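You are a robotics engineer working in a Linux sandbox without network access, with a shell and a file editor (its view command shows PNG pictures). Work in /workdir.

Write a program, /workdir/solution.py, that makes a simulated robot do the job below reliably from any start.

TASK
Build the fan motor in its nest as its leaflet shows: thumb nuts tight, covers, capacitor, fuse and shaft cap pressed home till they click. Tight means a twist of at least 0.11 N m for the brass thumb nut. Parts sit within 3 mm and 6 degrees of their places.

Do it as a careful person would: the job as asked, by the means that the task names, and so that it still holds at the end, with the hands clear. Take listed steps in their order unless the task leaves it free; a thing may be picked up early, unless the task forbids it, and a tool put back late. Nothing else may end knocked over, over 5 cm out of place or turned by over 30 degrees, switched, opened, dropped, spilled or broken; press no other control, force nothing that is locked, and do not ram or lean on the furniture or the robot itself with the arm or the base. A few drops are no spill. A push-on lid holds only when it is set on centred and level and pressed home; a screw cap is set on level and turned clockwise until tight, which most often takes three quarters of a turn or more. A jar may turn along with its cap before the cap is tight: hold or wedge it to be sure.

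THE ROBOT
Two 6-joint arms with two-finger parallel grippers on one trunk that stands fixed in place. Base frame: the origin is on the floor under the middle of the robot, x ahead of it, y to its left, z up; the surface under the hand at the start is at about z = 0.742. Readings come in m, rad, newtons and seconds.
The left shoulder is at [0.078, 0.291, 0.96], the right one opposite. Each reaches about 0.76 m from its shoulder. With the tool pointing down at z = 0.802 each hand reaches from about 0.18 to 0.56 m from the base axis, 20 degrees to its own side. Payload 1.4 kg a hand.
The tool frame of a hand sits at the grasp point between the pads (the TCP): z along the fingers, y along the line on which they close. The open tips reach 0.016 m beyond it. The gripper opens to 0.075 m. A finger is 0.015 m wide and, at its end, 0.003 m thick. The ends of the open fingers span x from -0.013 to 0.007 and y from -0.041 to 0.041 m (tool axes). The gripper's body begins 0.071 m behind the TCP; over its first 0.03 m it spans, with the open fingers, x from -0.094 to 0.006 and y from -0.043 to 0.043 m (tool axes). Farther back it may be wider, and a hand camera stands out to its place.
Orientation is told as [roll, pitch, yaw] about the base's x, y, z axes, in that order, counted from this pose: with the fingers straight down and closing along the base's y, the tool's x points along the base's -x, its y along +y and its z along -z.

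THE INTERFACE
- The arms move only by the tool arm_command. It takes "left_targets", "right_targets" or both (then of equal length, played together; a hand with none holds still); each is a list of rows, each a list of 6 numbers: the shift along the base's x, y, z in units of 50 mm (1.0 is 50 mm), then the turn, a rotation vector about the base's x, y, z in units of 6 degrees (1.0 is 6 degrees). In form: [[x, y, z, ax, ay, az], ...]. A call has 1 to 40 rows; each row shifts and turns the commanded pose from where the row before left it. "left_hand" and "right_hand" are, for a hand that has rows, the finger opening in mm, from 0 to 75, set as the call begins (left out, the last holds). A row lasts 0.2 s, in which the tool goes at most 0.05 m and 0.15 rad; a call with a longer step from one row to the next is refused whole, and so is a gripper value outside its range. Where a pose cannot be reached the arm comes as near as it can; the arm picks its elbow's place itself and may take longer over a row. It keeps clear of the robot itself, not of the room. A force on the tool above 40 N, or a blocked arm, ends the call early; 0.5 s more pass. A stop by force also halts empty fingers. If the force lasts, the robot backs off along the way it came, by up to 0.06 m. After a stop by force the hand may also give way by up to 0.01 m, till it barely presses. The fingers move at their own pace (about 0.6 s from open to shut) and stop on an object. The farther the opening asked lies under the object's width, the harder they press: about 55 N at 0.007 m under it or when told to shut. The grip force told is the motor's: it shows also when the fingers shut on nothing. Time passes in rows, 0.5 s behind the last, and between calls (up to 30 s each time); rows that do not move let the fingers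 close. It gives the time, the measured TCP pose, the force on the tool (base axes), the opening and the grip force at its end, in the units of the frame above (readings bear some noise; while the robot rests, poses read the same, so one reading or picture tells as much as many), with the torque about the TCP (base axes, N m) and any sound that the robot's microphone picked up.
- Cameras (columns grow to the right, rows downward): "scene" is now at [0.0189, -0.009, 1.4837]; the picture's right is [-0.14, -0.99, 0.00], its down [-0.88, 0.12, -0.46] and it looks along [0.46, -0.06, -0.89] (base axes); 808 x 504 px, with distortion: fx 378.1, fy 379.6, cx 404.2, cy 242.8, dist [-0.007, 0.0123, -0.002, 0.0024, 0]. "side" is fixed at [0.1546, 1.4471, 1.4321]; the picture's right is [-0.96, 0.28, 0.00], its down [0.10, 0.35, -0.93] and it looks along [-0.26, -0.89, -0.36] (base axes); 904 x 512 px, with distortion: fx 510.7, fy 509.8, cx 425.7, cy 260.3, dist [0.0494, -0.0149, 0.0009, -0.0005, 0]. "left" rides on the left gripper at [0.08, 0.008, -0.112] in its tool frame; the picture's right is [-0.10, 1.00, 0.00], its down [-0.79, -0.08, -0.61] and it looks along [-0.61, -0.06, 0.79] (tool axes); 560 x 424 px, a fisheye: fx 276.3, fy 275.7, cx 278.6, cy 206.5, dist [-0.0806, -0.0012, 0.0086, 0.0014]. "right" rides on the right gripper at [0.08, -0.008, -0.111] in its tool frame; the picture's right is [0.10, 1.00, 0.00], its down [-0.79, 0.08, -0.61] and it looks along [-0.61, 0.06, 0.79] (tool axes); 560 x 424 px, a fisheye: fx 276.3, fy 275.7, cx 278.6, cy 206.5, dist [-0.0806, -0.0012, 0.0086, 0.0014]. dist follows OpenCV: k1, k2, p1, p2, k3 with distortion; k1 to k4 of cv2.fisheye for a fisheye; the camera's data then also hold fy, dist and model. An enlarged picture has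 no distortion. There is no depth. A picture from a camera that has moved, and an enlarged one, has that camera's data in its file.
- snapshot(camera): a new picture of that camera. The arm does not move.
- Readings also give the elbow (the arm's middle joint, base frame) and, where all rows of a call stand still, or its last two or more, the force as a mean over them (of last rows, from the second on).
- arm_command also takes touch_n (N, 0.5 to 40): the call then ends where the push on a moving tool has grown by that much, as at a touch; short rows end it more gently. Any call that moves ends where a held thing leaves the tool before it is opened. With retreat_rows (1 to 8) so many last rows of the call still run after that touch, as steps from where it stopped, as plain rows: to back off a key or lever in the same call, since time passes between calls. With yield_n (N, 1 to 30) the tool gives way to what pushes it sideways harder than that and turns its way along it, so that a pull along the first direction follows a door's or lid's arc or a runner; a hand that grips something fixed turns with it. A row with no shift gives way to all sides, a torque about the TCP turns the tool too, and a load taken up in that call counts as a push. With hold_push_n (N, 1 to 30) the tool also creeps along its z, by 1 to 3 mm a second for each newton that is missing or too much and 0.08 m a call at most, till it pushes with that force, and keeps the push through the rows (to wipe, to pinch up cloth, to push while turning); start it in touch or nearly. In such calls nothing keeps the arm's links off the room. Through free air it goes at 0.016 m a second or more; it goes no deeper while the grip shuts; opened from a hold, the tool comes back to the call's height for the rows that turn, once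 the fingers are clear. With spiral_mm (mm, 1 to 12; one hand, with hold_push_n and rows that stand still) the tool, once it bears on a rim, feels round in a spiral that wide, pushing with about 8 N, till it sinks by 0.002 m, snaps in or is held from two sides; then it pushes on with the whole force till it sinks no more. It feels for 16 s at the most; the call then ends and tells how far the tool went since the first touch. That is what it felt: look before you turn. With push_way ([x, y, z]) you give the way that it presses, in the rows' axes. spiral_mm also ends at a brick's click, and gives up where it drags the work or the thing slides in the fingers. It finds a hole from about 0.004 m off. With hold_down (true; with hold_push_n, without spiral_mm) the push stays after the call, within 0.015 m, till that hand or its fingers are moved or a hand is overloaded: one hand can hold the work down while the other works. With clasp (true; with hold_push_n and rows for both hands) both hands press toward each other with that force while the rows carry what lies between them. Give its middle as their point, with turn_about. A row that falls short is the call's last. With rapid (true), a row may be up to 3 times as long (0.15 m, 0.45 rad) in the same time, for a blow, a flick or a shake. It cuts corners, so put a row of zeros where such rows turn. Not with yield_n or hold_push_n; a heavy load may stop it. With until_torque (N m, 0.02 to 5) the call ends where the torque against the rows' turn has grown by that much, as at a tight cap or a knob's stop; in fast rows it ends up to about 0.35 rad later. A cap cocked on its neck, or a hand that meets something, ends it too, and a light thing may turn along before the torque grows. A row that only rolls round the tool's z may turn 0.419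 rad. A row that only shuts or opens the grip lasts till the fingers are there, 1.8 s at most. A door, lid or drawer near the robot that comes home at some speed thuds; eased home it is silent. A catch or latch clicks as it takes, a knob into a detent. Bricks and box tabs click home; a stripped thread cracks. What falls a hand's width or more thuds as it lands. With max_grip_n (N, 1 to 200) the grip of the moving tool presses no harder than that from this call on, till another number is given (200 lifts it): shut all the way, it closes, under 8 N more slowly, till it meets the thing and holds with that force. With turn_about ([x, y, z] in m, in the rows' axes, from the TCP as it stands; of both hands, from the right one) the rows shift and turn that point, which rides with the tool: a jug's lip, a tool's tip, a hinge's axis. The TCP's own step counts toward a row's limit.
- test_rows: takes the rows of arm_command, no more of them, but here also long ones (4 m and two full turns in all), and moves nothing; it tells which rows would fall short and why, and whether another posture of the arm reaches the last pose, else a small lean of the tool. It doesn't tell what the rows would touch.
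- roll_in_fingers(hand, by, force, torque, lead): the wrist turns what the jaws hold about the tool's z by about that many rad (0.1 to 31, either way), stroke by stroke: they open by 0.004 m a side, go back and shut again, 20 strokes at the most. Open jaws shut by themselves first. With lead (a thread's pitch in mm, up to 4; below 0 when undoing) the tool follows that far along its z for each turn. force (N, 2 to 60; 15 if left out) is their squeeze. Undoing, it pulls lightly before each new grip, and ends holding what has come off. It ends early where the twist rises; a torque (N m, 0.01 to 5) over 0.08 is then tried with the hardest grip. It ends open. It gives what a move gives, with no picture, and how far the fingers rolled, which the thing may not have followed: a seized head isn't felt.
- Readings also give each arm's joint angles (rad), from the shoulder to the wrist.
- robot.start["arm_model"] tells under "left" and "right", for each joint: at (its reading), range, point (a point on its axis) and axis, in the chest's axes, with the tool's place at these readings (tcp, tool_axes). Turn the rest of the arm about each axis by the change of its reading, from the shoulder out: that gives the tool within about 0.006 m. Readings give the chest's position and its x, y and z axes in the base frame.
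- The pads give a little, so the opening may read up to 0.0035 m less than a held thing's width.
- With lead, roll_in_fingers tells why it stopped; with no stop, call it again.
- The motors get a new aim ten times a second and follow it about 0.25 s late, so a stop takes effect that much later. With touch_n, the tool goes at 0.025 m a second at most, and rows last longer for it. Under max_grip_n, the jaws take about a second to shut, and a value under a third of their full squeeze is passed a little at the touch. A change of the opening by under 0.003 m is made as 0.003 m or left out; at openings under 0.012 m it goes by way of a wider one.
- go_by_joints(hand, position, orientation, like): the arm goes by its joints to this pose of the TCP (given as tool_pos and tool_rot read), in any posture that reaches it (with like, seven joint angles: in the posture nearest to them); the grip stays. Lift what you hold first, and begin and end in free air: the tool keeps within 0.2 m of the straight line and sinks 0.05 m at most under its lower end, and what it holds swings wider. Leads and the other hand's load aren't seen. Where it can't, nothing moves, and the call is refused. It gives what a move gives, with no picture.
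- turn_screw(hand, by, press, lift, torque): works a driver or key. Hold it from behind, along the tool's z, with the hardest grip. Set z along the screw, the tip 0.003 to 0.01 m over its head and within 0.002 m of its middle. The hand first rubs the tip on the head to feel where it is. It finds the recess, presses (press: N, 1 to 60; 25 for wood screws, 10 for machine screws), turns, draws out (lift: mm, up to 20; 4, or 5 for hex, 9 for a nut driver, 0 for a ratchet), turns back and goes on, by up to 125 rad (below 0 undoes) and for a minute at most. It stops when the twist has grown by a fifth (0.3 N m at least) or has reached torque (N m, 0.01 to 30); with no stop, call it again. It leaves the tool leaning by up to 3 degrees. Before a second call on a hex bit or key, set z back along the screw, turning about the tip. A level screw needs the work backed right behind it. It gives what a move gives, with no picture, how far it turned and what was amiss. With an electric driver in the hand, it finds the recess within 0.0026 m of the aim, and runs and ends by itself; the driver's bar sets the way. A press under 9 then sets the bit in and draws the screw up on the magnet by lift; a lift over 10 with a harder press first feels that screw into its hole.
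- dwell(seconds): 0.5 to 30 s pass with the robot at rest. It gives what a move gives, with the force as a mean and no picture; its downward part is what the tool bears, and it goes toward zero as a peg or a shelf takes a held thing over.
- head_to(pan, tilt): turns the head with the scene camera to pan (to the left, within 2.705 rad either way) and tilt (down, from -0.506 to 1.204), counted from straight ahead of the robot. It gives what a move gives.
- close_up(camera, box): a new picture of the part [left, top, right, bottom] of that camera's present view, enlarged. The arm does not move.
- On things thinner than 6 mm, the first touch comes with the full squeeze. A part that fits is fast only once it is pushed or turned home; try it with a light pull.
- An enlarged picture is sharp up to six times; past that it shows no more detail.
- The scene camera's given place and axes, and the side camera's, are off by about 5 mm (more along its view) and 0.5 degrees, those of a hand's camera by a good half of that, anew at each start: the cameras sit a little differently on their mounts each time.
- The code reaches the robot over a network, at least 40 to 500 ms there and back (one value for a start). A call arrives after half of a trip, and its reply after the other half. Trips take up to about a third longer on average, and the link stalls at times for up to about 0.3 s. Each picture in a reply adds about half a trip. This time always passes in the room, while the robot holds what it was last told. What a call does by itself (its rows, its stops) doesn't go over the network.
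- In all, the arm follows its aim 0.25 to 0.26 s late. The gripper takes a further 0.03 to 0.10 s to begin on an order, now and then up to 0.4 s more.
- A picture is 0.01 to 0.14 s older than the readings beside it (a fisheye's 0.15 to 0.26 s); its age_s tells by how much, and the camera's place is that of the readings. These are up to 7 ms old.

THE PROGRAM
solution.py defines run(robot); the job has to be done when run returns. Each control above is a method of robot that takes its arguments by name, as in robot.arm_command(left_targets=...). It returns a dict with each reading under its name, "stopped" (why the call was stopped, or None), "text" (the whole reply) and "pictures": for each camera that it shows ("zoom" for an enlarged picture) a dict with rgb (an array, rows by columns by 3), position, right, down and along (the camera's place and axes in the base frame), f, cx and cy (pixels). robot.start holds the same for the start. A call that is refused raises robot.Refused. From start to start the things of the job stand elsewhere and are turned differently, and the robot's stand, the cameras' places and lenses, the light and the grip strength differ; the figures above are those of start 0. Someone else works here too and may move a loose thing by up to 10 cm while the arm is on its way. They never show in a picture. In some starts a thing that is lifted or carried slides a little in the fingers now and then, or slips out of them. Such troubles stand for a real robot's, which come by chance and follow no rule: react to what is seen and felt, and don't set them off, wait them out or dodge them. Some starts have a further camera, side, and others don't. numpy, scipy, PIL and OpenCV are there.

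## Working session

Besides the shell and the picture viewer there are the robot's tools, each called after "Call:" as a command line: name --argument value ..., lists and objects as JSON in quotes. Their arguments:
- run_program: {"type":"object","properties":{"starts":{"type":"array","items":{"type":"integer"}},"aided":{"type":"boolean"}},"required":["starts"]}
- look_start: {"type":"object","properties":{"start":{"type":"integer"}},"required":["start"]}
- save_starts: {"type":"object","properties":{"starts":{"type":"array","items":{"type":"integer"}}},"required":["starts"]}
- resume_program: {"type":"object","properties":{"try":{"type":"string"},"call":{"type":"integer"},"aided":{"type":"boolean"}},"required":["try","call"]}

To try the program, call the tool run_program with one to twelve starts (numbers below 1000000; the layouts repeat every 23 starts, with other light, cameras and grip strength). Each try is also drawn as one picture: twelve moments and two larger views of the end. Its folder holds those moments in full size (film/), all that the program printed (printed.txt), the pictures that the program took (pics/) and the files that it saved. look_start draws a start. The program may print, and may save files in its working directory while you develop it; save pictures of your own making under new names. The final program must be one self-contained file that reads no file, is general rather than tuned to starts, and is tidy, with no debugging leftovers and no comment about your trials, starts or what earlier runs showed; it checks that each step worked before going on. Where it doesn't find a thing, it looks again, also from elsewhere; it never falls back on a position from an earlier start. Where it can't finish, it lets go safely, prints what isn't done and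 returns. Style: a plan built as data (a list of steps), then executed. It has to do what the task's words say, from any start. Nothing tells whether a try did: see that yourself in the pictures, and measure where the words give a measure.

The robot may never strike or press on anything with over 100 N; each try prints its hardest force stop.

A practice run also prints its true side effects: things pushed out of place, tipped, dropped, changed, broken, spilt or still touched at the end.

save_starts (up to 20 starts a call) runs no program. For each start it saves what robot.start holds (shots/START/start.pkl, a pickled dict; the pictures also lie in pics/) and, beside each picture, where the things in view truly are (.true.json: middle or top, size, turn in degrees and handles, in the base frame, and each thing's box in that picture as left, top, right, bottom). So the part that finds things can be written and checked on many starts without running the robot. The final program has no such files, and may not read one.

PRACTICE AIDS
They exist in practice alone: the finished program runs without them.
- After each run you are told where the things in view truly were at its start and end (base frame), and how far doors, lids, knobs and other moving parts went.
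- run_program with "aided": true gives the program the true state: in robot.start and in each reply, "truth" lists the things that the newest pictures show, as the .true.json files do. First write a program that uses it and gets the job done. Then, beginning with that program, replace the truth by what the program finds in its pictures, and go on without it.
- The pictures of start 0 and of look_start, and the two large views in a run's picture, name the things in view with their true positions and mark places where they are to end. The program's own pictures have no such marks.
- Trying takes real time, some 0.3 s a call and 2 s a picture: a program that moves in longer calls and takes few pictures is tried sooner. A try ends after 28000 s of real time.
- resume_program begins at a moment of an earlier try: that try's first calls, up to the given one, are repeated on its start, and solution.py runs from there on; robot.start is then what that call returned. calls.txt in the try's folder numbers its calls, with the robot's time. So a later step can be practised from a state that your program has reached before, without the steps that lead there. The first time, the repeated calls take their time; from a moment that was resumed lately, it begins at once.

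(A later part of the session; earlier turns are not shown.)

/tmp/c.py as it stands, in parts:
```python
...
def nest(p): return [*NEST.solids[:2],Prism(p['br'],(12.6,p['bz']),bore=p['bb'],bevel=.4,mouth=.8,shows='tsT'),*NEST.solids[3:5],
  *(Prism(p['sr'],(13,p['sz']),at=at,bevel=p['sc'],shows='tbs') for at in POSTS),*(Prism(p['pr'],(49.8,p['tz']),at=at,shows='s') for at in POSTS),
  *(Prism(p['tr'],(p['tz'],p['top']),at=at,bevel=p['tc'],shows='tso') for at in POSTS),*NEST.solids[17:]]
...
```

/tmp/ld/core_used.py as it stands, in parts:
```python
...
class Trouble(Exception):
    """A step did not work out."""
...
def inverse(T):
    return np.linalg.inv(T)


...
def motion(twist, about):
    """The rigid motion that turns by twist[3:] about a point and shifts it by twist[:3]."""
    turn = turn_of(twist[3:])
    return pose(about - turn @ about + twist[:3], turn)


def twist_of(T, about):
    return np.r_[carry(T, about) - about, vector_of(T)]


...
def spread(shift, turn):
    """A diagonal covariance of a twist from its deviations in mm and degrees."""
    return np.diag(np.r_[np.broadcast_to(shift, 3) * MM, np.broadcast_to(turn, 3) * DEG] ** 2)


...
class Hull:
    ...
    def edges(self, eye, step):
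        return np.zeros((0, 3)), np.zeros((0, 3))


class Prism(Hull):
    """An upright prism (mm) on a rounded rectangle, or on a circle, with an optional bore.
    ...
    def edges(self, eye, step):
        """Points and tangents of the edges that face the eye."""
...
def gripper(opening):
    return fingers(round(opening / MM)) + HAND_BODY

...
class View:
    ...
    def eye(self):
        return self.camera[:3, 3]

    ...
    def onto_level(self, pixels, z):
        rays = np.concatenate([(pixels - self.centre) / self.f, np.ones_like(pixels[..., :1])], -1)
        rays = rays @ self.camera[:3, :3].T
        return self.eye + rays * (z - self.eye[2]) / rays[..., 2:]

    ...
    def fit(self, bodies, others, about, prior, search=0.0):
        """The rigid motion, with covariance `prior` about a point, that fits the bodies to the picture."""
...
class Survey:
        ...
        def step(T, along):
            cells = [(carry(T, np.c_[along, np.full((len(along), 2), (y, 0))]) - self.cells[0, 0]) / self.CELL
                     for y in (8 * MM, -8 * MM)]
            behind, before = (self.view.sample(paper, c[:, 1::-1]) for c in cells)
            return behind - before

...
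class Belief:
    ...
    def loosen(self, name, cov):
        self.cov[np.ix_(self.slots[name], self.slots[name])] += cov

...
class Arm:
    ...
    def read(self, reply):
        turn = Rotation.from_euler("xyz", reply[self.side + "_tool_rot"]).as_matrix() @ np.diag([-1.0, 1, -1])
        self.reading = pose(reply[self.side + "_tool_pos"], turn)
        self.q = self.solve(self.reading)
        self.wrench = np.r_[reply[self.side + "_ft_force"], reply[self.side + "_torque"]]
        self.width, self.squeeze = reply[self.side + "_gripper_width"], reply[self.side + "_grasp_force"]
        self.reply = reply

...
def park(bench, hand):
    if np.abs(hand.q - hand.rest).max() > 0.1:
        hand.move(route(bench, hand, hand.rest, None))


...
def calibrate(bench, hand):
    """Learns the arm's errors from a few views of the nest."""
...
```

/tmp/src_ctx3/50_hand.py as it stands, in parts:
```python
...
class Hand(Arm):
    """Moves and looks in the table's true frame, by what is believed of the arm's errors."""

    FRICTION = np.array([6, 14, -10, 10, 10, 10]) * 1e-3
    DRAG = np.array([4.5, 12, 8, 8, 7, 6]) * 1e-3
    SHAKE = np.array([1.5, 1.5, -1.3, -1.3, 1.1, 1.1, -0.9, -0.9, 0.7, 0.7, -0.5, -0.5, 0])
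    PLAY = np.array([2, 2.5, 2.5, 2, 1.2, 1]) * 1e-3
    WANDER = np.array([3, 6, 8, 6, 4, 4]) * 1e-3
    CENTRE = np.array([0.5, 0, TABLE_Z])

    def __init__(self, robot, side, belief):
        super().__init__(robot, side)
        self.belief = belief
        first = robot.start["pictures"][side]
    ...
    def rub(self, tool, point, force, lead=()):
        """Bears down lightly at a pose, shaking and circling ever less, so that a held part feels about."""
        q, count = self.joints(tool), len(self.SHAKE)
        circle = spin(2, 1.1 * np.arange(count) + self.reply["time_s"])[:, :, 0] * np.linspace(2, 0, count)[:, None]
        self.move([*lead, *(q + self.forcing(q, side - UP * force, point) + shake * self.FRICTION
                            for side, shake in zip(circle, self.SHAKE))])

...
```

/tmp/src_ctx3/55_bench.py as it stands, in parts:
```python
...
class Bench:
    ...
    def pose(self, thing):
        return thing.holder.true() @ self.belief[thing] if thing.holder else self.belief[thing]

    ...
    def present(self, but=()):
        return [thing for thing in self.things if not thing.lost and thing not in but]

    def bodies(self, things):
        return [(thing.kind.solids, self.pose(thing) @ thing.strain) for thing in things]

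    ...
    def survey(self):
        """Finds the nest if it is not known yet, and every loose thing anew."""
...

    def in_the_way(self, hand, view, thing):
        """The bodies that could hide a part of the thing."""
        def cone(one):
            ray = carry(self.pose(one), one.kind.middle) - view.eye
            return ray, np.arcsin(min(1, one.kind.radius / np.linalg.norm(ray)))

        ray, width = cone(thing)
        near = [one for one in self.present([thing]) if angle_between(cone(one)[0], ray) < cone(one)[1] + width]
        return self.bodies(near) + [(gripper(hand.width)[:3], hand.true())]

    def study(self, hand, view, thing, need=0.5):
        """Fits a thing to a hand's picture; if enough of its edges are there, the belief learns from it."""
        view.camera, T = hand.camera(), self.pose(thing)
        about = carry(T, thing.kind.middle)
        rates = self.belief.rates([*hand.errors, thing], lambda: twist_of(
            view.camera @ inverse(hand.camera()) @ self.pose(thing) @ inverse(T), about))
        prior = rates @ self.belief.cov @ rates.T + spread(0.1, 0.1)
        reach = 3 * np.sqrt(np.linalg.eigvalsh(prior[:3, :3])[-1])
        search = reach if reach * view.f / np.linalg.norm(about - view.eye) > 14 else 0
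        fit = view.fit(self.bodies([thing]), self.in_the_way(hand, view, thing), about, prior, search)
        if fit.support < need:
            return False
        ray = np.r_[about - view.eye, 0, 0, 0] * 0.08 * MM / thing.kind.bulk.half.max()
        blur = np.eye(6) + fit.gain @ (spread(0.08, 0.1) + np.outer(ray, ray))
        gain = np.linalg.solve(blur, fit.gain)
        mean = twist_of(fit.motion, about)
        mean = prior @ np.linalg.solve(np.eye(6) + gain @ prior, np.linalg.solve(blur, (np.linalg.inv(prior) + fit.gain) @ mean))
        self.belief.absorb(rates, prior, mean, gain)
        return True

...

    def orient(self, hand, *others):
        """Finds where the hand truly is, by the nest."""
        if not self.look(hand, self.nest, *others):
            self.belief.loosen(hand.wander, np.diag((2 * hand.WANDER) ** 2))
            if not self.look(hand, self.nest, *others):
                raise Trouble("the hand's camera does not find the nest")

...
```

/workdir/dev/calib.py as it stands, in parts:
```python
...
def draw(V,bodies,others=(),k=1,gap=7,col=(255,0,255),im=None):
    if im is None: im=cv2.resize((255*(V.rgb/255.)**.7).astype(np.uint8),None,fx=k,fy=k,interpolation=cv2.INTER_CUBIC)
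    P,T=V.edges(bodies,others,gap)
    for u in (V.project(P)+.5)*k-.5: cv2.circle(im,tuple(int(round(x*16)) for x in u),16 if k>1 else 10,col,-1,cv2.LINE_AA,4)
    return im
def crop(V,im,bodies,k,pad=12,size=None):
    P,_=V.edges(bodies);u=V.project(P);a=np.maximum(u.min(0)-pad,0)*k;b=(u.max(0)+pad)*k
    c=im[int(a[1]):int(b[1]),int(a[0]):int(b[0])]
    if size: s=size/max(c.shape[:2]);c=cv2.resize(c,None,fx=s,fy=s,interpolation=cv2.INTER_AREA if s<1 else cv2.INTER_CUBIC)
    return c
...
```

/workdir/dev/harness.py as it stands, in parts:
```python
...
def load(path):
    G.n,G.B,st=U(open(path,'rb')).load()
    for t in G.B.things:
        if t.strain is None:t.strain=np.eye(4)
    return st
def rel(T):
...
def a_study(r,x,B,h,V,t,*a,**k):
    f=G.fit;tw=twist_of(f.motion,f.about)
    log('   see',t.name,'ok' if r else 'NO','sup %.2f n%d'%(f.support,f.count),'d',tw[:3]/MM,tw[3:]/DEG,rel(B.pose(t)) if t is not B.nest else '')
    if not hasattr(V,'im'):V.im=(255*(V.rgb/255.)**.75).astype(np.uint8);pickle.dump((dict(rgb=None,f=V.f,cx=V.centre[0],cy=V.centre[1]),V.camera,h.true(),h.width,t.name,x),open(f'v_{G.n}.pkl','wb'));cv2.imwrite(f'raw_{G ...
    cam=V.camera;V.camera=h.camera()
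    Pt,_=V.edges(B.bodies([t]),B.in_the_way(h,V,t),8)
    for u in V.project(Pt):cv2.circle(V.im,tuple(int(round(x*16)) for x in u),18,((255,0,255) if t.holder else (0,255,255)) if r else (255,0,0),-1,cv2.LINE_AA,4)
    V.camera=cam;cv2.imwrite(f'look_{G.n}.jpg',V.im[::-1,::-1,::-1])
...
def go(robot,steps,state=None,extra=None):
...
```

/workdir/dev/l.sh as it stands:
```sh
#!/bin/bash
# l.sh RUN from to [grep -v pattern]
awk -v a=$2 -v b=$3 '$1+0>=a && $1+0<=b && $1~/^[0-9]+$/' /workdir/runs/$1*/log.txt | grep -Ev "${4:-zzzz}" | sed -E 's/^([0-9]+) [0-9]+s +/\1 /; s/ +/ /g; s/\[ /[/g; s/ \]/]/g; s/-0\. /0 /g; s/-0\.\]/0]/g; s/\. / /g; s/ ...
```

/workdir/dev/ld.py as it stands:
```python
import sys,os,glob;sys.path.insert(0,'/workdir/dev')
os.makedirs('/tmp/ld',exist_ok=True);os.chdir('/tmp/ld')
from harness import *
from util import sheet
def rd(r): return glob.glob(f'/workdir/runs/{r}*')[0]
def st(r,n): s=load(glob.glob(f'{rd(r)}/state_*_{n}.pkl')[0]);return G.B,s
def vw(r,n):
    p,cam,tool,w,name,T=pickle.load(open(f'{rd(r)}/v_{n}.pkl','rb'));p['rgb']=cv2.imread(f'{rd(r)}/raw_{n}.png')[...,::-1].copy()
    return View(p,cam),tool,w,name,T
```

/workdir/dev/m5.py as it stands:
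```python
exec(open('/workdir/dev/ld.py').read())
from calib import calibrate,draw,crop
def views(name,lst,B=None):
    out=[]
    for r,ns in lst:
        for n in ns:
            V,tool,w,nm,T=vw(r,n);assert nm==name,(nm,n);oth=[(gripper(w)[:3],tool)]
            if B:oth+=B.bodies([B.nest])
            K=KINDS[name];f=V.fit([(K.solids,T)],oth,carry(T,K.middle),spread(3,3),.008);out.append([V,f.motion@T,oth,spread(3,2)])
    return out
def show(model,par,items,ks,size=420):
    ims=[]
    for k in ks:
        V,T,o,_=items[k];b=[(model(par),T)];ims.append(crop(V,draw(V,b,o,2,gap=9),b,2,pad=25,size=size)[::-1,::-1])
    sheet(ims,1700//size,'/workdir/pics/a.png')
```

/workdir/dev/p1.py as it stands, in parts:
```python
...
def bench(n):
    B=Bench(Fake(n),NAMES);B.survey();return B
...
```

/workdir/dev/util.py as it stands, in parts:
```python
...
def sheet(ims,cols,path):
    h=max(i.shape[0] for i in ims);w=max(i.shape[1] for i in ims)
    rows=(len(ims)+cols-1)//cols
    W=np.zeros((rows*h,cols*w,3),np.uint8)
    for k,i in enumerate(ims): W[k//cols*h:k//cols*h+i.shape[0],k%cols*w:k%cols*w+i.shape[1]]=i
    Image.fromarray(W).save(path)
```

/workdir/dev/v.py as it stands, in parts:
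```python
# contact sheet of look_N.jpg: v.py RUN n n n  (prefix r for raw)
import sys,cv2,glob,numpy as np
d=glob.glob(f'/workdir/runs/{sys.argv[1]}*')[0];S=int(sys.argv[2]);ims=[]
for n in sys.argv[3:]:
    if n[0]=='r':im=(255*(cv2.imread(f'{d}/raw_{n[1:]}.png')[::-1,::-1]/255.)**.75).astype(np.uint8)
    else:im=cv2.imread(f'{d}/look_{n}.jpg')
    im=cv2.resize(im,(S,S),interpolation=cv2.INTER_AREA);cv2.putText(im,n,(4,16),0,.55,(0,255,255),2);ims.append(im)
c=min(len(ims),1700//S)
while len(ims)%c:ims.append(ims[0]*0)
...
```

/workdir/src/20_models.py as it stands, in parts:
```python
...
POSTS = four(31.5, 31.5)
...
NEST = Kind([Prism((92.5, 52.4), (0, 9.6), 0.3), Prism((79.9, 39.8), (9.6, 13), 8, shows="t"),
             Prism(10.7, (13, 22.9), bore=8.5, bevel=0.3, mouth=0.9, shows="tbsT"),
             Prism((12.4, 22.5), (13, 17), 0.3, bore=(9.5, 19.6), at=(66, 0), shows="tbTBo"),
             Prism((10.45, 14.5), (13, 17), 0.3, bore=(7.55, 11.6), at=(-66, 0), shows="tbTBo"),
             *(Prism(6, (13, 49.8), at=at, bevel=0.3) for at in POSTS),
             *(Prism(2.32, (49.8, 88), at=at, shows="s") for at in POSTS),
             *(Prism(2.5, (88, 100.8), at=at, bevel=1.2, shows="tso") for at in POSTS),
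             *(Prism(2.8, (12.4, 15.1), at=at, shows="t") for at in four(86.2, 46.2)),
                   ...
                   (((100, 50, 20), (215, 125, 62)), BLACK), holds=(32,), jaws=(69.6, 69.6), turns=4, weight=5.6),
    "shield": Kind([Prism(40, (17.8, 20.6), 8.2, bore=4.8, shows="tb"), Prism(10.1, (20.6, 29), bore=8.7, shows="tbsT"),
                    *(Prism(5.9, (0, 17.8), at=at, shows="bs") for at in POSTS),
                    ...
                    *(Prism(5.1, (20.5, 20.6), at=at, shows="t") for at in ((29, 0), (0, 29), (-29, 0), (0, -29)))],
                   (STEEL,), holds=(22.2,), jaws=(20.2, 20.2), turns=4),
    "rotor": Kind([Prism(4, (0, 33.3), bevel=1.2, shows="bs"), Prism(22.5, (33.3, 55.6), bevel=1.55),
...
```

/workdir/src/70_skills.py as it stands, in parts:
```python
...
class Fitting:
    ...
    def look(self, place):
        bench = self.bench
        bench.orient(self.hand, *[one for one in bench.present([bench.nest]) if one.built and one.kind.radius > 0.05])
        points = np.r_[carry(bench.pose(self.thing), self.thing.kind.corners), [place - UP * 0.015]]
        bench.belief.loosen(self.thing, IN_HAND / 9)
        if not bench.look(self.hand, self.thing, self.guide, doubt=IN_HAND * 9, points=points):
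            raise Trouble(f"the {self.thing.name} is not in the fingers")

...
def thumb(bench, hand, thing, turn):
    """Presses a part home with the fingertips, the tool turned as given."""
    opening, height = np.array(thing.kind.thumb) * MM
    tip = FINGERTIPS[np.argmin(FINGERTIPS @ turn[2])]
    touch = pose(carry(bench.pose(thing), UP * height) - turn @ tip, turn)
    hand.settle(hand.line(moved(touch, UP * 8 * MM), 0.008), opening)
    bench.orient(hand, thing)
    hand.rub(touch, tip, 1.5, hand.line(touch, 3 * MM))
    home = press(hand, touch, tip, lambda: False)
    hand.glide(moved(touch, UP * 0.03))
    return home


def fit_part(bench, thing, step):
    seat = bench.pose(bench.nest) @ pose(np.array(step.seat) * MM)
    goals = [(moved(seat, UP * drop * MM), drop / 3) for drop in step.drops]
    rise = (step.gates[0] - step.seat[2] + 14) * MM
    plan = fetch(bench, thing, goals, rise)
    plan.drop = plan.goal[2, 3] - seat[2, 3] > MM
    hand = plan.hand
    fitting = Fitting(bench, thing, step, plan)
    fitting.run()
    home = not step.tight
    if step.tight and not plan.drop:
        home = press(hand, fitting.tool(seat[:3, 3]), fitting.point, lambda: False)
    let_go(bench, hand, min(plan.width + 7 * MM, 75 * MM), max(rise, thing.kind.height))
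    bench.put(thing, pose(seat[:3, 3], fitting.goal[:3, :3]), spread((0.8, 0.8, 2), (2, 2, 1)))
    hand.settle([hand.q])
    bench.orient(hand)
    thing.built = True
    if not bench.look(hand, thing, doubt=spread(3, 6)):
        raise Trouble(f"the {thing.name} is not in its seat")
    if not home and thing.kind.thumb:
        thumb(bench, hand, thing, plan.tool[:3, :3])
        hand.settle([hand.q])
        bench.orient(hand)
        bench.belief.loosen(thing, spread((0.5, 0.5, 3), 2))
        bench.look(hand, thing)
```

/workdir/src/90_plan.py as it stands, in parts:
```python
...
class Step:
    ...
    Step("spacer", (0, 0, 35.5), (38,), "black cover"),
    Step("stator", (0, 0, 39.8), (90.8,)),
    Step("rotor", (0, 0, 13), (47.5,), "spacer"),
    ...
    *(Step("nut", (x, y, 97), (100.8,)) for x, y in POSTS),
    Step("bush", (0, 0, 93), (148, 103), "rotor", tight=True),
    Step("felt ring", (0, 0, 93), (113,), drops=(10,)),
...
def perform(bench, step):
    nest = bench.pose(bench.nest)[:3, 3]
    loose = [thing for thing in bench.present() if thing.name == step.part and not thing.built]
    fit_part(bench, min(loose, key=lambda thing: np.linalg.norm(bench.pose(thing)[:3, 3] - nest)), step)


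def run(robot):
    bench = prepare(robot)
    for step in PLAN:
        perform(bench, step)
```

View /workdir/pics/a.png

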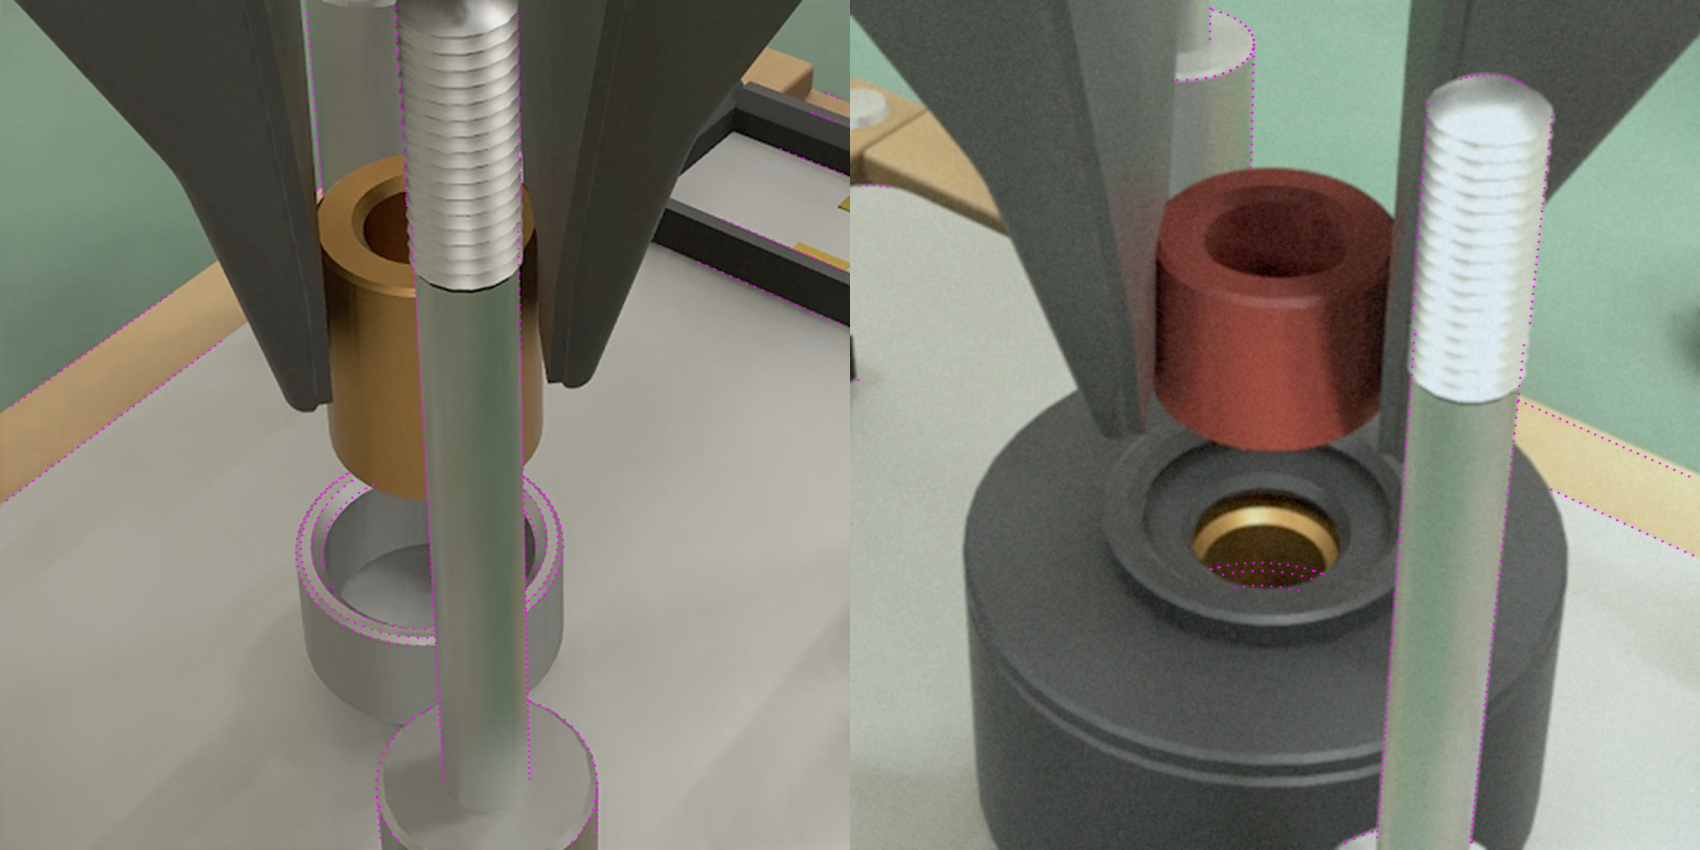

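```bash
cd /workdir
python - <<'E'
p='src/20_models.py';s=open(p).read()
s=s.replace('Prism(10.7, (13, 22.9), bore=8.5, bevel=0.3, mouth=0.9, shows="tbsT")','Prism(10.6, (12.6, 23.1), bore=8.55, bevel=0.4, mouth=0.8, shows="tsT")')
s=s.replace('Prism(6, (13, 49.8), at=at, bevel=0.3)','Prism(6, (13, 49.85), at=at)').replace('Prism(2.5, (88, 100.8), at=at, bevel=1.2, shows="tso")','Prism(2.5, (88, 100), at=at, bevel=0.8, shows="tso")')
s=s.replace('Prism(10.1, (20.6, 29), bore=8.7, shows="tbsT")','Prism(10.6, (20.2, 29), bore=8.55, bevel=0.4, mouth=0.8, shows="tsT")').replace('holds=(22.2,), jaws=(20.2, 20.2), turns=4)','holds=(22.2,), jaws=(21.2, 21.2), turns=4, weight=1.0)')
open(p,'w').write(s)
p='src/50_hand.py';s=open(p).read()
s=s.replace('-0.5, -0.5, 0])','-0.5, -0.5, 0, 0, 0])').replace('np.linspace(2, 0, count)[:, None]','np.linspace(2, -0.3, count).clip(0)[:, None]')
open(p,'w').write(s)
p='src/55_bench.py';s=open(p).read()
s=s.replace('''    def in_the_way(self, hand, view, thing):
        """The bodies that could hide a part of the thing."""''','''    def group(self, thing):
        """The thing; the nest comes with the square parts that are built onto it."""
        return [one for one in self.present() if one.built and one.kind.turns] if thing is self.nest else [thing]

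    def in_the_way(self, hand, view, thing):
        """The bodies that could hide a part of the thing."""''')
s=s.replace('near = [one for one in self.present([thing]) if','near = [one for one in self.present(self.group(thing)) if')
s=s.replace('fit = view.fit(self.bodies([thing]), self','fit = view.fit(self.bodies(self.group(thing)), self')
s=s.replace('''    def orient(self, hand, *others):
        """Finds where the hand truly is, by the nest."""
        if not self.look(hand, self.nest, *others):
            self.belief.loosen(hand.wander, np.diag((2 * hand.WANDER) ** 2))
            if not self.look(hand, self.nest, *others):''','''    def orient(self, hand):
        """Finds where the hand truly is, by the nest."""
        if not self.look(hand, self.nest):
            self.belief.loosen(hand.wander, np.diag((2 * hand.WANDER) ** 2))
            if not self.look(hand, self.nest):''')
open(p,'w').write(s)
p='src/70_skills.py';s=open(p).read()
s=s.replace("bench.orient(self.hand, *[one for one in bench.present([bench.nest]) if one.built and one.kind.radius > 0.05])","bench.orient(self.hand)")
s=s.replace("    bench.orient(hand, thing)\n","    bench.orient(hand)\n")
s=s.replace("max(rise, thing.kind.height))","np.clip(thing.kind.height - inverse(plan.grasp)[2, 3], 0.015, 0.03))" if 0 else "0.025)")
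s=s.replace("    bench.orient(hand)\n    thing.built = True\n    if not bench.look(hand, thing, doubt=spread(3, 6)):\n        raise Trouble(f\"the {thing.name} is not in its seat\")\n","    bench.orient(hand)\n    if not bench.look(hand, thing, doubt=spread(3, 6)):\n        raise Trouble(f\"the {thing.name} is not in its seat\")\n    thing.built = True\n")
open(p,'w').write(s)
p='src/90_plan.py';s=open(p).read()
a=s.index('    Step("stator"');b=s.index('    Step("bush", (0, 0, 93)')
s=s[:a]+'''    Step("stator", (0, 0, 38), (88,)),
    Step("rotor", (0, 0, 14.3), (47.5,), "spacer"),
    Step("spacer", (0, 0, 70), (149.3,), "rotor", drops=(0, 4, 8)),
    Step("shield", (0, 0, 68), (131.5, 100), "rotor"),
    *(Step("nut", (x, y, 97), (100,)) for x, y in POSTS),
'''+s[b:]
s=s.replace('''    nest = bench.pose(bench.nest)[:3, 3]
    loose = [thing for thing in bench.present() if thing.name == step.part and not thing.built]
    fit_part(bench, min(loose, key=lambda thing: np.linalg.norm(bench.pose(thing)[:3, 3] - nest)), step)
''','''    nest = bench.pose(bench.nest)[:3, 3]
    for _ in range(3):
        loose = [thing for thing in bench.present() if thing.name == step.part and not thing.built]
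        try:
            return fit_part(bench, min(loose, key=lambda thing: np.linalg.norm(bench.pose(thing)[:3, 3] - nest)), step)
        except Trouble as trouble:
            if "where it was" not in str(trouble):
                raise
        for hand in bench.hands:
            park(bench, hand)
        bench.survey()
''')
open(p,'w').write(s)
p='dev/harness.py';s=open(p).read()
s=s.replace("Pt,_=V.edges(B.bodies([t]),","Pt,_=V.edges(B.bodies(B.group(t)),")
s=s.replace("        if t.strain is None:t.strain=np.eye(4)\n","        if t.strain is None:t.strain=np.eye(4)\n")
open(p,'w').write(s)
E
python dev/build.py; cat > solution.py <<'E'
import sys;sys.path.insert(0,'/workdir/dev')
from harness import *
def run(robot): go(robot,range(6,10),('016_start0',138))
E
```

```text
(no output)
```

Call:
resume_program --try "016_start0" --call 138

```text
start 0: the program ran to its end; ended at 532 s after 108 calls; force stops 0; side effects: none; picture: runs/017_start0/film.png
truly, at the start (base frame, m): stator middle [0.415, 0.197, 0.763], turned 93.0 degrees; rotor middle [0.228, -0.089, 0.809], turned 179.0 degrees; front motor shield middle [0.378, -0.149, 0.756], turned -91.0 degrees; bronze bush middle [0.33, 0.227, 0.752], turned -24.0 degrees; felt ring middle [0.327, 0.165, 0.75], turned 34.0 degrees; red spacer middle [0.456, -0.113, 0.748], turned -16.0 degrees; bronze bush middle [0.535, 0.214, 0.752], turned -158.0 degrees; felt ring middle [0.258, 0.174, 0.75], turned -10.0 degrees; red spacer middle [0.49, 0.253, 0.748], turned -175.0 degrees; brass thumb nut middle [0.524, 0.01, 0.749], turned 156.0 degrees; brass thumb nut middle [0.532, -0.271, 0.749], turned -44.0 degrees; brass thumb nut middle [0.5, -0.114, 0.749], turned 82.0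 degrees; brass thumb nut middle [0.311, -0.07, 0.749], turned 128.0 degrees; black bearing cover middle [0.31, 0.086, 0.754], turned -167.0 degrees; blue bearing cover middle [0.259, -0.18, 0.754], turned 12.0 degrees; black capacitor middle [0.289, 0.002, 0.751], turned 65.0 degrees
truly, at the end (base frame, m): stator middle [0.441, 0.016, 0.801], turned 90.0 degrees; rotor middle [0.44, 0.016, 0.824], turned 176.0 degrees; front motor shield middle [0.345, -0.16, 0.756], turned -89.0 degrees; bronze bush middle [0.33, 0.227, 0.752], turned -24.0 degrees; red spacer middle [0.441, 0.016, 0.784], turned -110.0 degrees; bronze bush middle [0.441, 0.016, 0.765], turned 172.0 degrees; felt ring middle [0.258, 0.174, 0.75], turned -10.0 degrees; red spacer middle [0.44, 0.016, 0.817], turned -160.0 degrees; brass thumb nut middle [0.524, 0.01, 0.749], turned 156.0 degrees; brass thumb nut middle [0.532, -0.271, 0.749], turned -44.0 degrees; brass thumb nut middle [0.5, -0.114, 0.749], turned 82.0 degrees; brass thumb nut middle [0.311, -0.07, 0.749], turned 128.0 degrees; black bearing cover middle [0.441, 0.016, 0.768], turned 150.0 degrees; blue bearing cover middle [0.259, -0.18, 0.754], turned 12.0 degrees; black capacitor middle [0.289, 0.002, 0.751], turned 65.0 degrees; white thermal fuse middle [0.413, -0.262, 0.749], turned -53.0 degrees
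FAIL at call 246 Trouble('the arm was stopped on its way: stopped in row 4 (right hand): the held thing left the tool; the commanded pose is now the measured one')
```

```bash
cd /workdir; dev/l.sh 017_start0 138 250 'see nest ok sup 0.[789]|nudge|park|let_go|STOPPED'
```

```text
138 ==== STEP 6 stator
138 PLAN stator left pitch 24>24 final True cost 3.4 open 75 goal at [0 0 38] tilt [0 0] yaw 0.0
140 l travel.settle 34 tcp [403 198.9 824.2] F [-1.2 0.4 -0.1] w74.8 g0
141 see stator ok sup 0.92 n241 d [0.5 -2.5 -2.2] [0.2 0.7 0.2] at [-180.5 -24 0] tilt [0.2 0.1] yaw 92.9
142 l take.settle 16 tcp [404.8 197.4 823.1] F [0.5 -0.4 0.7] w74.8 g0
143 see stator ok sup 0.93 n246 d [0.2 1.5 -0.1] [0 0.1 0.2] at [-181 -23.8 0] tilt [0.2 0.1] yaw 93.0
144 l take.glide 10 tcp [417.6 197.3 794.3] F [-0.5 0.7 0.3] w74.8 g0
148 l take.grip 2 tcp [415.6 198 790] F [1.8 -2 0] w68.7 g55
149 l take.settle 20 at [-182.6 -27.3 33.1] tilt [0.6 0.8] yaw 93.1 F [0.8 0.3 -6] w68.7 g55
150 see stator ok sup 0.92 n275 d [0.2 -0.1 0] [0 -0.1 0.1] at [-182.5 -27.1 33.1] tilt [0.6 0.7] yaw 93.2
151 l travel.settle 27 at [-0.1 -1.5 101.7] tilt [0.1 0.1] yaw 90.0 F [0.7 1 -6.5] w68.7 g55
153 see stator ok sup 0.82 n279 d [0 0 0] [0 0 0] at [-0.9 -2.5 100] tilt [0.2 0.4] yaw 89.8
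154 l enter.rub 20 at [-0.9 -0.4 86.6] tilt [0.1 0.4] yaw 90.1 F [-0.4 1.6 -6.1] w68.7 g55
156 see stator ok sup 0.84 n274 d [-0.1 0 0] [0 0.3 0] at [-0.4 -1 86.4] tilt [0.1 0.7] yaw 90.0
157 l enter.rub 15 at [-1 0.6 86.5] tilt [0.3 0.5] yaw 90.1 F [0 -0.9 -5.3] w68.7 g54
159 see stator ok sup 0.85 n272 d [0 0 0] [0 0.1 0] at [-0.7 -0.2 86.2] tilt [0.3 0.6] yaw 90.1
160 l enter.rub 15 at [-1.1 -0.2 82.1] tilt [0.3 0.8] yaw 90.2 F [0.1 0.5 -5.4] w68.7 g54
162 see stator ok sup 0.85 n275 d [0.1 0 0] [0 -0.3 0] at [-0.1 -0.5 82.4] tilt [0.3 0.5] yaw 90.0
163 l lower.rub 30 at [0.3 0.8 38] tilt [0 -0.1] yaw 90.0 F [1.1 -1.3 -2.8] w68.7 g55
167 l fit_part.settle 16 tcp [443.5 15.6 849.3] F [0.3 0.6 0.9] w75.1 g0
169 see stator ok sup 0.81 n280 d [0.8 0.7 0] [0 0.3 0.1] at [-0.6 0.6 38] tilt [0 0.3] yaw 90.1
169 ==== STEP 7 rotor
169 PLAN rotor right pitch 12>12 final True cost 2.5 open 22 goal at [0 0 14.3] tilt [0 0] yaw -0.0
171 r travel.settle 38 tcp [218.4 -101.9 907.7] F [-0.1 -0.4 -0.3] w22.6 g0
172 see rotor ok sup 0.71 n216 d [2.3 2.5 4.3] [0.3 -0.2 0] at [106.4 -215.6 -0.1] tilt [-0.1 0.2] yaw 89.8
173 r take.glide 21 tcp [230.2 -90.2 830.8] F [-0.5 0.1 -0.6] w22.6 g0
175 r take.grip 2 tcp [228.9 -92 826.3] F [-0.8 -0.7 0.8] w7.5 g55
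176 r take.settle 20 at [107.3 -216.5 36.1] tilt [-0.3 0.3] yaw 89.9 F [0.1 0.7 -3] w7.5 g55
177 see rotor ok sup 0.76 n156 d [0.6 0.3 -0.2] [1.8 -1.2 0] at [105.1 -214.6 36] tilt [1.5 -0.9] yaw 89.9
178 r travel.settle 30 at [-1 1.5 61.2] tilt [0.5 -0.4] yaw 90.0 F [-0.4 -0.2 -2.4] w7.5 g55
180 see rotor ok sup 0.74 n145 d [-0.2 -0.3 0.8] [-0.2 0.2 0] at [-2.2 0.5 61.3] tilt [0.3 -0.3] yaw 90.0
180 see spacer ok sup 0.80 n44 d [-0.3 0 0.2] [0 0 0] at [0.4 -0.5 36] tilt [-0.3 0.5] yaw 90.0
181 r line_up.settle 16 at [2.6 -2.8 50.6] tilt [-0.5 0.4] yaw 90.0 F [2.6 1.3 -2.2] w7.5 g56
183 see rotor ok sup 0.76 n157 d [-0.2 -0.2 0.3] [-0.1 0.1 0] at [2.4 -3.1 50.2] tilt [-0.6 0.4] yaw 90.0
183 see spacer NO sup 0.30 n9 d [-0.1 -0.1 0] [0 0 0] at [0.4 -0.5 36] tilt [-0.3 0.5] yaw 90.0
184 r line_up.settle 16 at [0.5 1.3 58] tilt [0 -0.3] yaw 89.9 F [-2.4 -2.3 -3.8] w7.5 g56
186 see rotor ok sup 0.74 n145 d [0 -0.1 0] [-0.1 0 0] at [-0.1 1 58.1] tilt [0 -0.3] yaw 89.9
186 see spacer ok sup 0.72 n34 d [-0.2 -0.2 0.1] [0 0 0] at [0.5 -0.6 36.1] tilt [-0.3 0.5] yaw 90.0
187 r enter.rub 19 at [1.8 -0.8 46.9] tilt [-0.1 0.4] yaw 89.9 F [-0.2 -0.5 -2.8] w7.5 g55
189 see rotor ok sup 0.76 n157 d [-0.1 -0.1 0.2] [0 -0.1 0] at [2.6 -0.4 47.3] tilt [-0.1 0.2] yaw 89.8
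189 see spacer NO sup 0.07 n14 d [0 0 0] [0 0 0] at [0.5 -0.6 36.1] tilt [-0.3 0.4] yaw 90.0
190 r enter.rub 15 at [-0.8 -1 46.5] tilt [0.2 0.1] yaw 90.1 F [0.3 -0.7 -1.9] w7.5 g55
192 see rotor ok sup 0.73 n156 d [0 0 0] [-0.1 0 0] at [-0.2 -0.5 46.6] tilt [0.1 0.1] yaw 90.0
192 see spacer NO sup 0.33 n14 d [0.2 0.1 0.1] [0 0 0] at [0.5 -0.6 36.1] tilt [-0.3 0.4] yaw 90.0
193 r enter.rub 15 at [-0.6 -0.7 45.8] tilt [-0.1 0.2] yaw 90.0 F [2 0.7 -2.7] w7.5 g55
195 see rotor ok sup 0.74 n157 d [0 0 0] [0 -0.1 0] at [-0.6 -0.3 45.6] tilt [0 0.1] yaw 89.9
195 see spacer NO sup 0.09 n14 d [0.2 0 0] [0 0 0] at [0.5 -0.6 36.1] tilt [-0.3 0.4] yaw 90.0
196 r enter.rub 15 at [1.9 -2.1 44] tilt [-0.3 0.2] yaw 89.8 F [-1.7 -1.8 -3.5] w7.5 g55
198 see rotor ok sup 0.71 n162 d [-0.2 -0.3 0.6] [0.4 -0.4 0] at [2.3 -1.5 44.3] tilt [0.1 -0.1] yaw 89.7
198 see spacer NO sup 0.00 n0 d [0 0 0] [0 0 0] at [0.5 -0.6 36.1] tilt [-0.3 0.4] yaw 90.0
199 r lower.rub 26 at [1 -1.4 17.7] tilt [-0.1 0.1] yaw 90.2 F [-0.2 -0.1 -0.2] w7.5 g55
203 r fit_part.settle 16 tcp [446.4 17.4 880] F [1.3 0.2 0.2] w15.4 g0
205 see rotor ok sup 0.88 n203 d [-0.1 -0.9 2.4] [0.2 -0.1 0] at [0.5 0.2 16.4] tilt [0.2 -0.1] yaw 90.0
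205 ==== STEP 8 spacer
205 PLAN spacer left pitch 20>20 final True cost 3.3 open 30 goal at [0 0 70] tilt [0 0] yaw 0.0
207 l travel.settle 35 tcp [483 261.9 796.7] F [-1.6 0.5 -0.5] w30.2 g0
208 see spacer ok sup 0.84 n213 d [-2.3 -3.9 -0.5] [0 0.2 -0.1] at [-237.8 50.6 0] tilt [0.1 0] yaw 89.8
209 l take.settle 16 tcp [478.9 258.7 794.5] F [-0.5 -0.1 -0.3] w30.2 g0
210 see spacer ok sup 0.82 n199 d [-0.3 -0.7 0.2] [0 0 0] at [-237.5 50.4 0] tilt [0.1 0] yaw 89.8
211 l take.glide 10 tcp [491.6 258.1 767.1] F [0.6 0.2 0.2] w30.2 g0
214 l take.grip 2 tcp [493 257.3 762.4] F [-1.4 0.8 0.9] w14.5 g55
215 l take.settle 20 at [-239.2 53.2 35.8] tilt [0 -0.4] yaw 89.6 F [-1.7 0.1 -0.6] w14.5 g55
216 see spacer ok sup 0.78 n215 d [1.2 -0.3 -0.4] [0.3 -0.5 0] at [-239.1 54.1 35.7] tilt [0.3 -0.9] yaw 89.6
217 l travel.settle 31 at [2.1 -1.2 161.2] tilt [0 0] yaw 105.1 F [-0.5 1 0.5] w14.5 g55
219 see spacer ok sup 0.65 n189 d [0.5 0 -0.4] [0 0 0] at [2.2 -1.4 160.3] tilt [0 0.2] yaw 105.0
219 see rotor ok sup 0.78 n117 d [0.8 1 -1.3] [-0.2 0.3 0] at [0 0.5 15.4] tilt [0.1 0.1] yaw 90.0
220 l line_up.settle 16 at [0.9 0.7 158.1] tilt [-0.1 -0.1] yaw 105.1 F [0.7 -0.6 -0.1] w14.5 g55
222 see spacer ok sup 0.67 n189 d [0.2 0 -0.1] [-0.1 -0.1 0] at [0.7 0.9 157.9] tilt [-0.2 -0.1] yaw 105.1
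222 see rotor ok sup 0.75 n115 d [0.3 0.3 -0.3] [0 0.1 0] at [-0.1 0.6 15.2] tilt [0 0.1] yaw 90.0
223 l enter.rub 18 at [-0.5 -0.1 148.3] tilt [0 0.4] yaw 105.2 F [1.7 -1 0.4] w14.5 g55
225 see spacer ok sup 0.68 n209 d [0.2 0 -0.1] [0 -0.2 0] at [-0.4 0.2 148.2] tilt [0 0.1] yaw 105.1
225 see rotor ok sup 0.92 n74 d [0 -0.1 0] [0 0 0] at [-0.1 0.6 15.2] tilt [0 0.1] yaw 90.0
226 l enter.rub 15 at [-1.1 -0.9 143.8] tilt [0.2 0.4] yaw 104.9 F [0.5 -0.3 0.8] w14.5 g55
228 see spacer ok sup 0.67 n215 d [0.2 0 -0.2] [0 0 0] at [-0.9 -0.9 144.1] tilt [0.2 0.5] yaw 104.9
228 see rotor ok sup 0.92 n72 d [-0.1 0.2 -1.2] [-0.1 -0.1 0] at [-0.1 0.6 14.9] tilt [0 0.1] yaw 90.0
229 l lower.rub 40 at [0 -0.1 69.8] tilt [-0.4 -0.2] yaw 105.1 F [0.2 -0.4 -0.5] w14.5 g55
233 l fit_part.settle 16 tcp [439.5 17.9 848.4] F [-0.6 0.7 -0.2] w23.5 g0
235 see spacer ok sup 0.90 n225 d [-0.5 0.3 -0.1] [0 -0.1 0] at [-0.3 -0.2 69.6] tilt [0 -0.1] yaw 105.0
235 ==== STEP 9 shield
235 PLAN shield right pitch 28>28 final True cost 3.2 open 35 goal at [0 0 68] tilt [0 0] yaw 0.0
237 r travel.settle 35 tcp [363.5 -148.8 814.7] F [-0.1 -0.3 0] w35.4 g0
238 see shield ok sup 0.80 n371 d [-0.5 2.8 -3.2] [-0.3 0.6 -0.2] at [164.1 -62 0.1] tilt [-0.2 -0.1] yaw 88.9
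239 r take.settle 16 tcp [363.4 -144.9 811.9] F [0 -0.5 -0.5] w35.4 g0
240 see shield ok sup 0.79 n349 d [0.3 -0.7 -0.4] [-0.1 0.1 -0.1] at [164.2 -61.6 0.1] tilt [-0.2 -0.1] yaw 88.9
241 r take.glide 10 tcp [378.9 -147.6 781] F [-1.2 0.1 0.6] w35.4 g0
243 r take.grip 2 tcp [380.3 -146.4 781.4] F [1 -0.3 0] w20.0 g55
244 r take.settle 20 at [164.5 -60.9 35.4] tilt [-0.2 -0.3] yaw 88.7 F [-0.3 -0.7 -0.4] w20.0 g55
245 see shield ok sup 0.69 n406 d [0.5 -0.2 -0.6] [0 0.2 0] at [164.6 -60.5 34.8] tilt [-0.2 -0.1] yaw 88.7
246 r travel.settle 28 at [161.5 -52.7 92.4] tilt [-0.2 -0.1] yaw 88.6 F [0.4 -0.5 -2] w0.0 g38
246 Traceback (most recent call last):
```

```bash
cd /workdir; cat > /tmp/c.py <<'E'
exec(open('/workdir/dev/m5.py').read())
import re
wood=[NEST.solids[0],*NEST.solids[17:]];plate=NEST.solids[1:17]
for r,sn,ns in(('013_start0',53,(26,52)),('015_start0',106,(64,85,105,111,113,115)),('017_start0',235,(152,161,168,179,194,204,218,234))):
  B,_=st(r,sn);N=B.pose(B.nest)
  for n in ns:
    V,tool,w,nm,T=vw(r,n);o=[(gripper(w)[:3],tool)];ex=[(KINDS['stator'].solids,N@pose(UP*.038))] if n>165 else []
    if n in(152,161):o.append((KINDS['stator'].solids,vw(r,n+1)[4]))
    ab=N[:3,3];f=V.fit([(NEST.solids,N)]+ex,o,ab,spread(4,1),.01);M=f.motion;N2=M@N;ex=[(s,M@T) for s,T in ex]
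    pr=spread((2,2,.01),(.001,.001,1))
    a=V.fit([(wood,N2)],o+[(plate,N2)]+ex,ab,pr,.004);b=V.fit([(plate,N2)],o+[(wood,N2)]+ex,ab,pr,.004)
    tw=twist_of(b.motion@inverse(a.motion),ab);print(r,n,'%.2f %.2f'%(a.support,b.support),(tw[:2]/MM).round(1),(tw[5]/DEG).round(1))
E
python /tmp/c.py; python dev/v.py 017_start0 560 238 245 r245
```

```text
013_start0 26 0.79 0.83 [-0.3 -0.1] -0.4
013_start0 52 0.78 0.82 [-0.5 -0.6] -0.4
015_start0 64 0.98 0.82 [-0.1 -0.4] -0.1
015_start0 85 1.00 0.75 [ 0.4 -0.4] -0.1
015_start0 105 0.99 0.83 [-0.5 -0.2] -0.0
015_start0 111 0.82 0.66 [-0.3 -0.2] -0.1
015_start0 113 0.84 0.59 [-0.8 -0.2] -0.1
015_start0 115 0.92 0.76 [-0.5 -0.3] -0.0
017_start0 152 0.97 0.79 [-0.4 -0.5] 0.1
017_start0 161 0.98 0.77 [0.1 0.2] 0.0
017_start0 168 0.95 0.81 [ 0.5 -0.5] 0.0
017_start0 179 0.96 0.76 [ 0.3 -0.5] 0.0
017_start0 194 0.96 0.78 [ 0.3 -0.5] 0.1
017_start0 204 0.97 0.76 [ 0.4 -0.4] -0.0
017_start0 218 0.98 0.78 [ 0.6 -0.4] 0.0
017_start0 234 0.94 0.81 [ 0.6 -0.5] 0.0
```

View /workdir/pics/a.png

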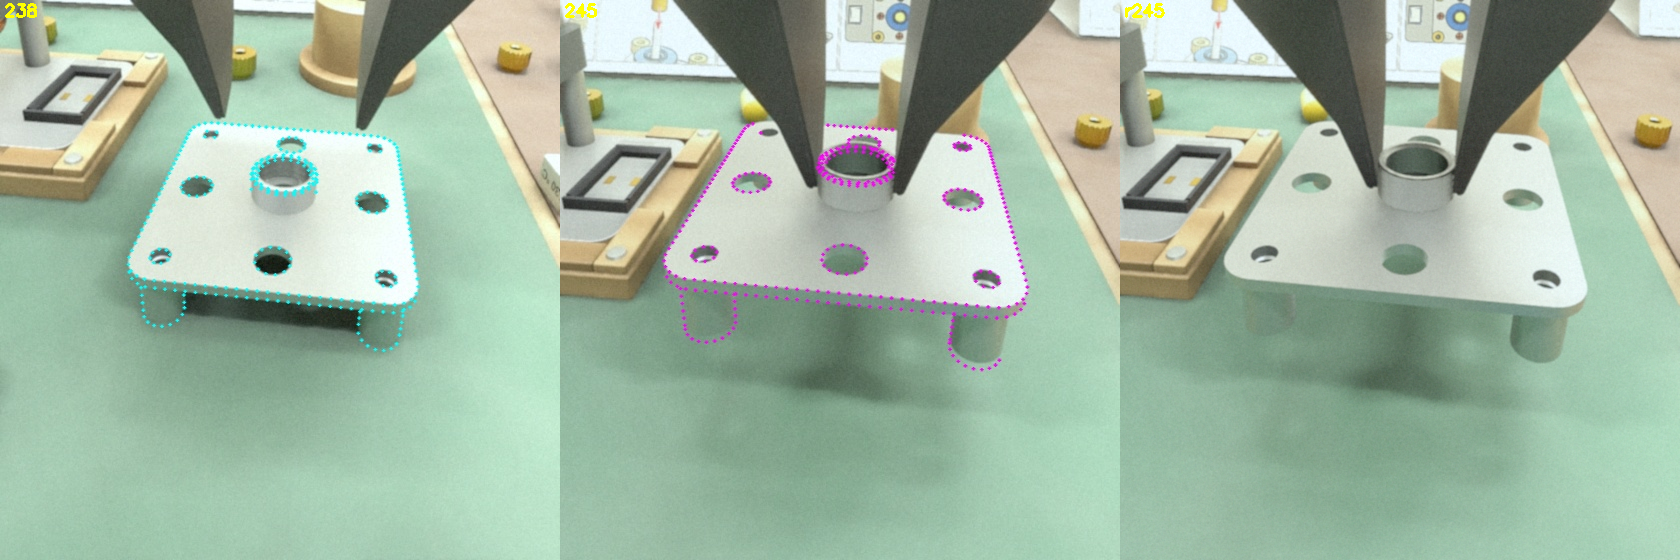

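```bash
cd /workdir; cat > /tmp/c.py <<'E'
exec(open('/workdir/dev/m5.py').read())
def sh(p): return [Prism(40,(p['z0'],p['z1']),p['c'],bore=p['b'],shows='tbT'),Prism(p['r'],(p['z1']-.4,p['H']),bore=8.55,bevel=.4,mouth=.8,shows='tsT'),
  *(Prism(p['lr'],(0,p['z0']),at=at,shows='bs') for at in POSTS),*(Prism(p['h'],(p['z1']-.1,p['z1']),at=at,shows='t') for at in POSTS),
  *(Prism(p['vr'],(p['z1']-.1,p['z1']),at=(a*p['v'],b*p['v']),shows='t') for a,b in((1,0),(0,1),(-1,0),(0,-1)))]
par=dict(z0=16,z1=19,c=8.2,b=4.8,r=10.6,H=29,lr=6,h=2.9,vr=5.1,v=29)
it=[]
for n in (238,240,245):
    V,tool,w,nm,T=vw('017_start0',n);oth=[(gripper(w)[:3],tool)];T=T@pose(UP*.0016)
    f=V.fit([(sh(par),T)],oth,T[:3,3],spread(3,2),.008);it.append([V,f.motion@T,oth,spread(3,2)])
par=calibrate(sh,par,list(par),it)
ims=[]
for k in(0,2):
    V,T,o,_=it[k];b=[(sh(par),T)];ims.append(crop(V,draw(V,b,o,3,gap=7),b,3,pad=15,size=560)[::-1,::-1])
def nut(p): return [Prism(p['r'],(p['z'],14),bore=p['b'],mouth=p['m'],shows='tbsT'),Prism(p['lr'],(0,p['z']),shows='bs')]
par=dict(r=9,z=4,b=2.3,m=1,lr=6.3)
V,tool,w,nm,T=vw('015_start0',128);oth=[(gripper(w)[:3],tool),(KINDS['spacer'].solids,T)]
T=pose(V.onto_level(np.array([559-940+500+0.,559-300*1.12])*[0,1]+[559-440*1.12,0],TABLE_Z+.007)-UP*.007)
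f=V.fit([(nut(par),T)],oth,T[:3,3],spread((5,5,2),.5),.008);it=[[V,f.motion@T,oth,spread(2,.3)]]
par=calibrate(nut,par,['z','b','m','lr'],it)
V,T,o,_=it[0];b=[(nut(par),T)];ims.append(crop(V,draw(V,b,o,3,gap=7),b,3,pad=15,size=560)[::-1,::-1])
sheet(ims,3,'/workdir/pics/a.png')
E
python /tmp/c.py
```

```text
z0=15.56(0.11) z1=18.59(0.10) c=8.23(0.11) b=4.06(0.27) r=10.45(0.03) H=28.29(0.11) lr=5.96(0.04) h=2.84(0.03) vr=5.22(0.03) v=28.96(0.04)
support [0.84 0.84 0.85]
z=3.79(0.06) b=2.93(0.04) m=0.83(0.04) lr=6.65(0.06)
support [0.81]
```

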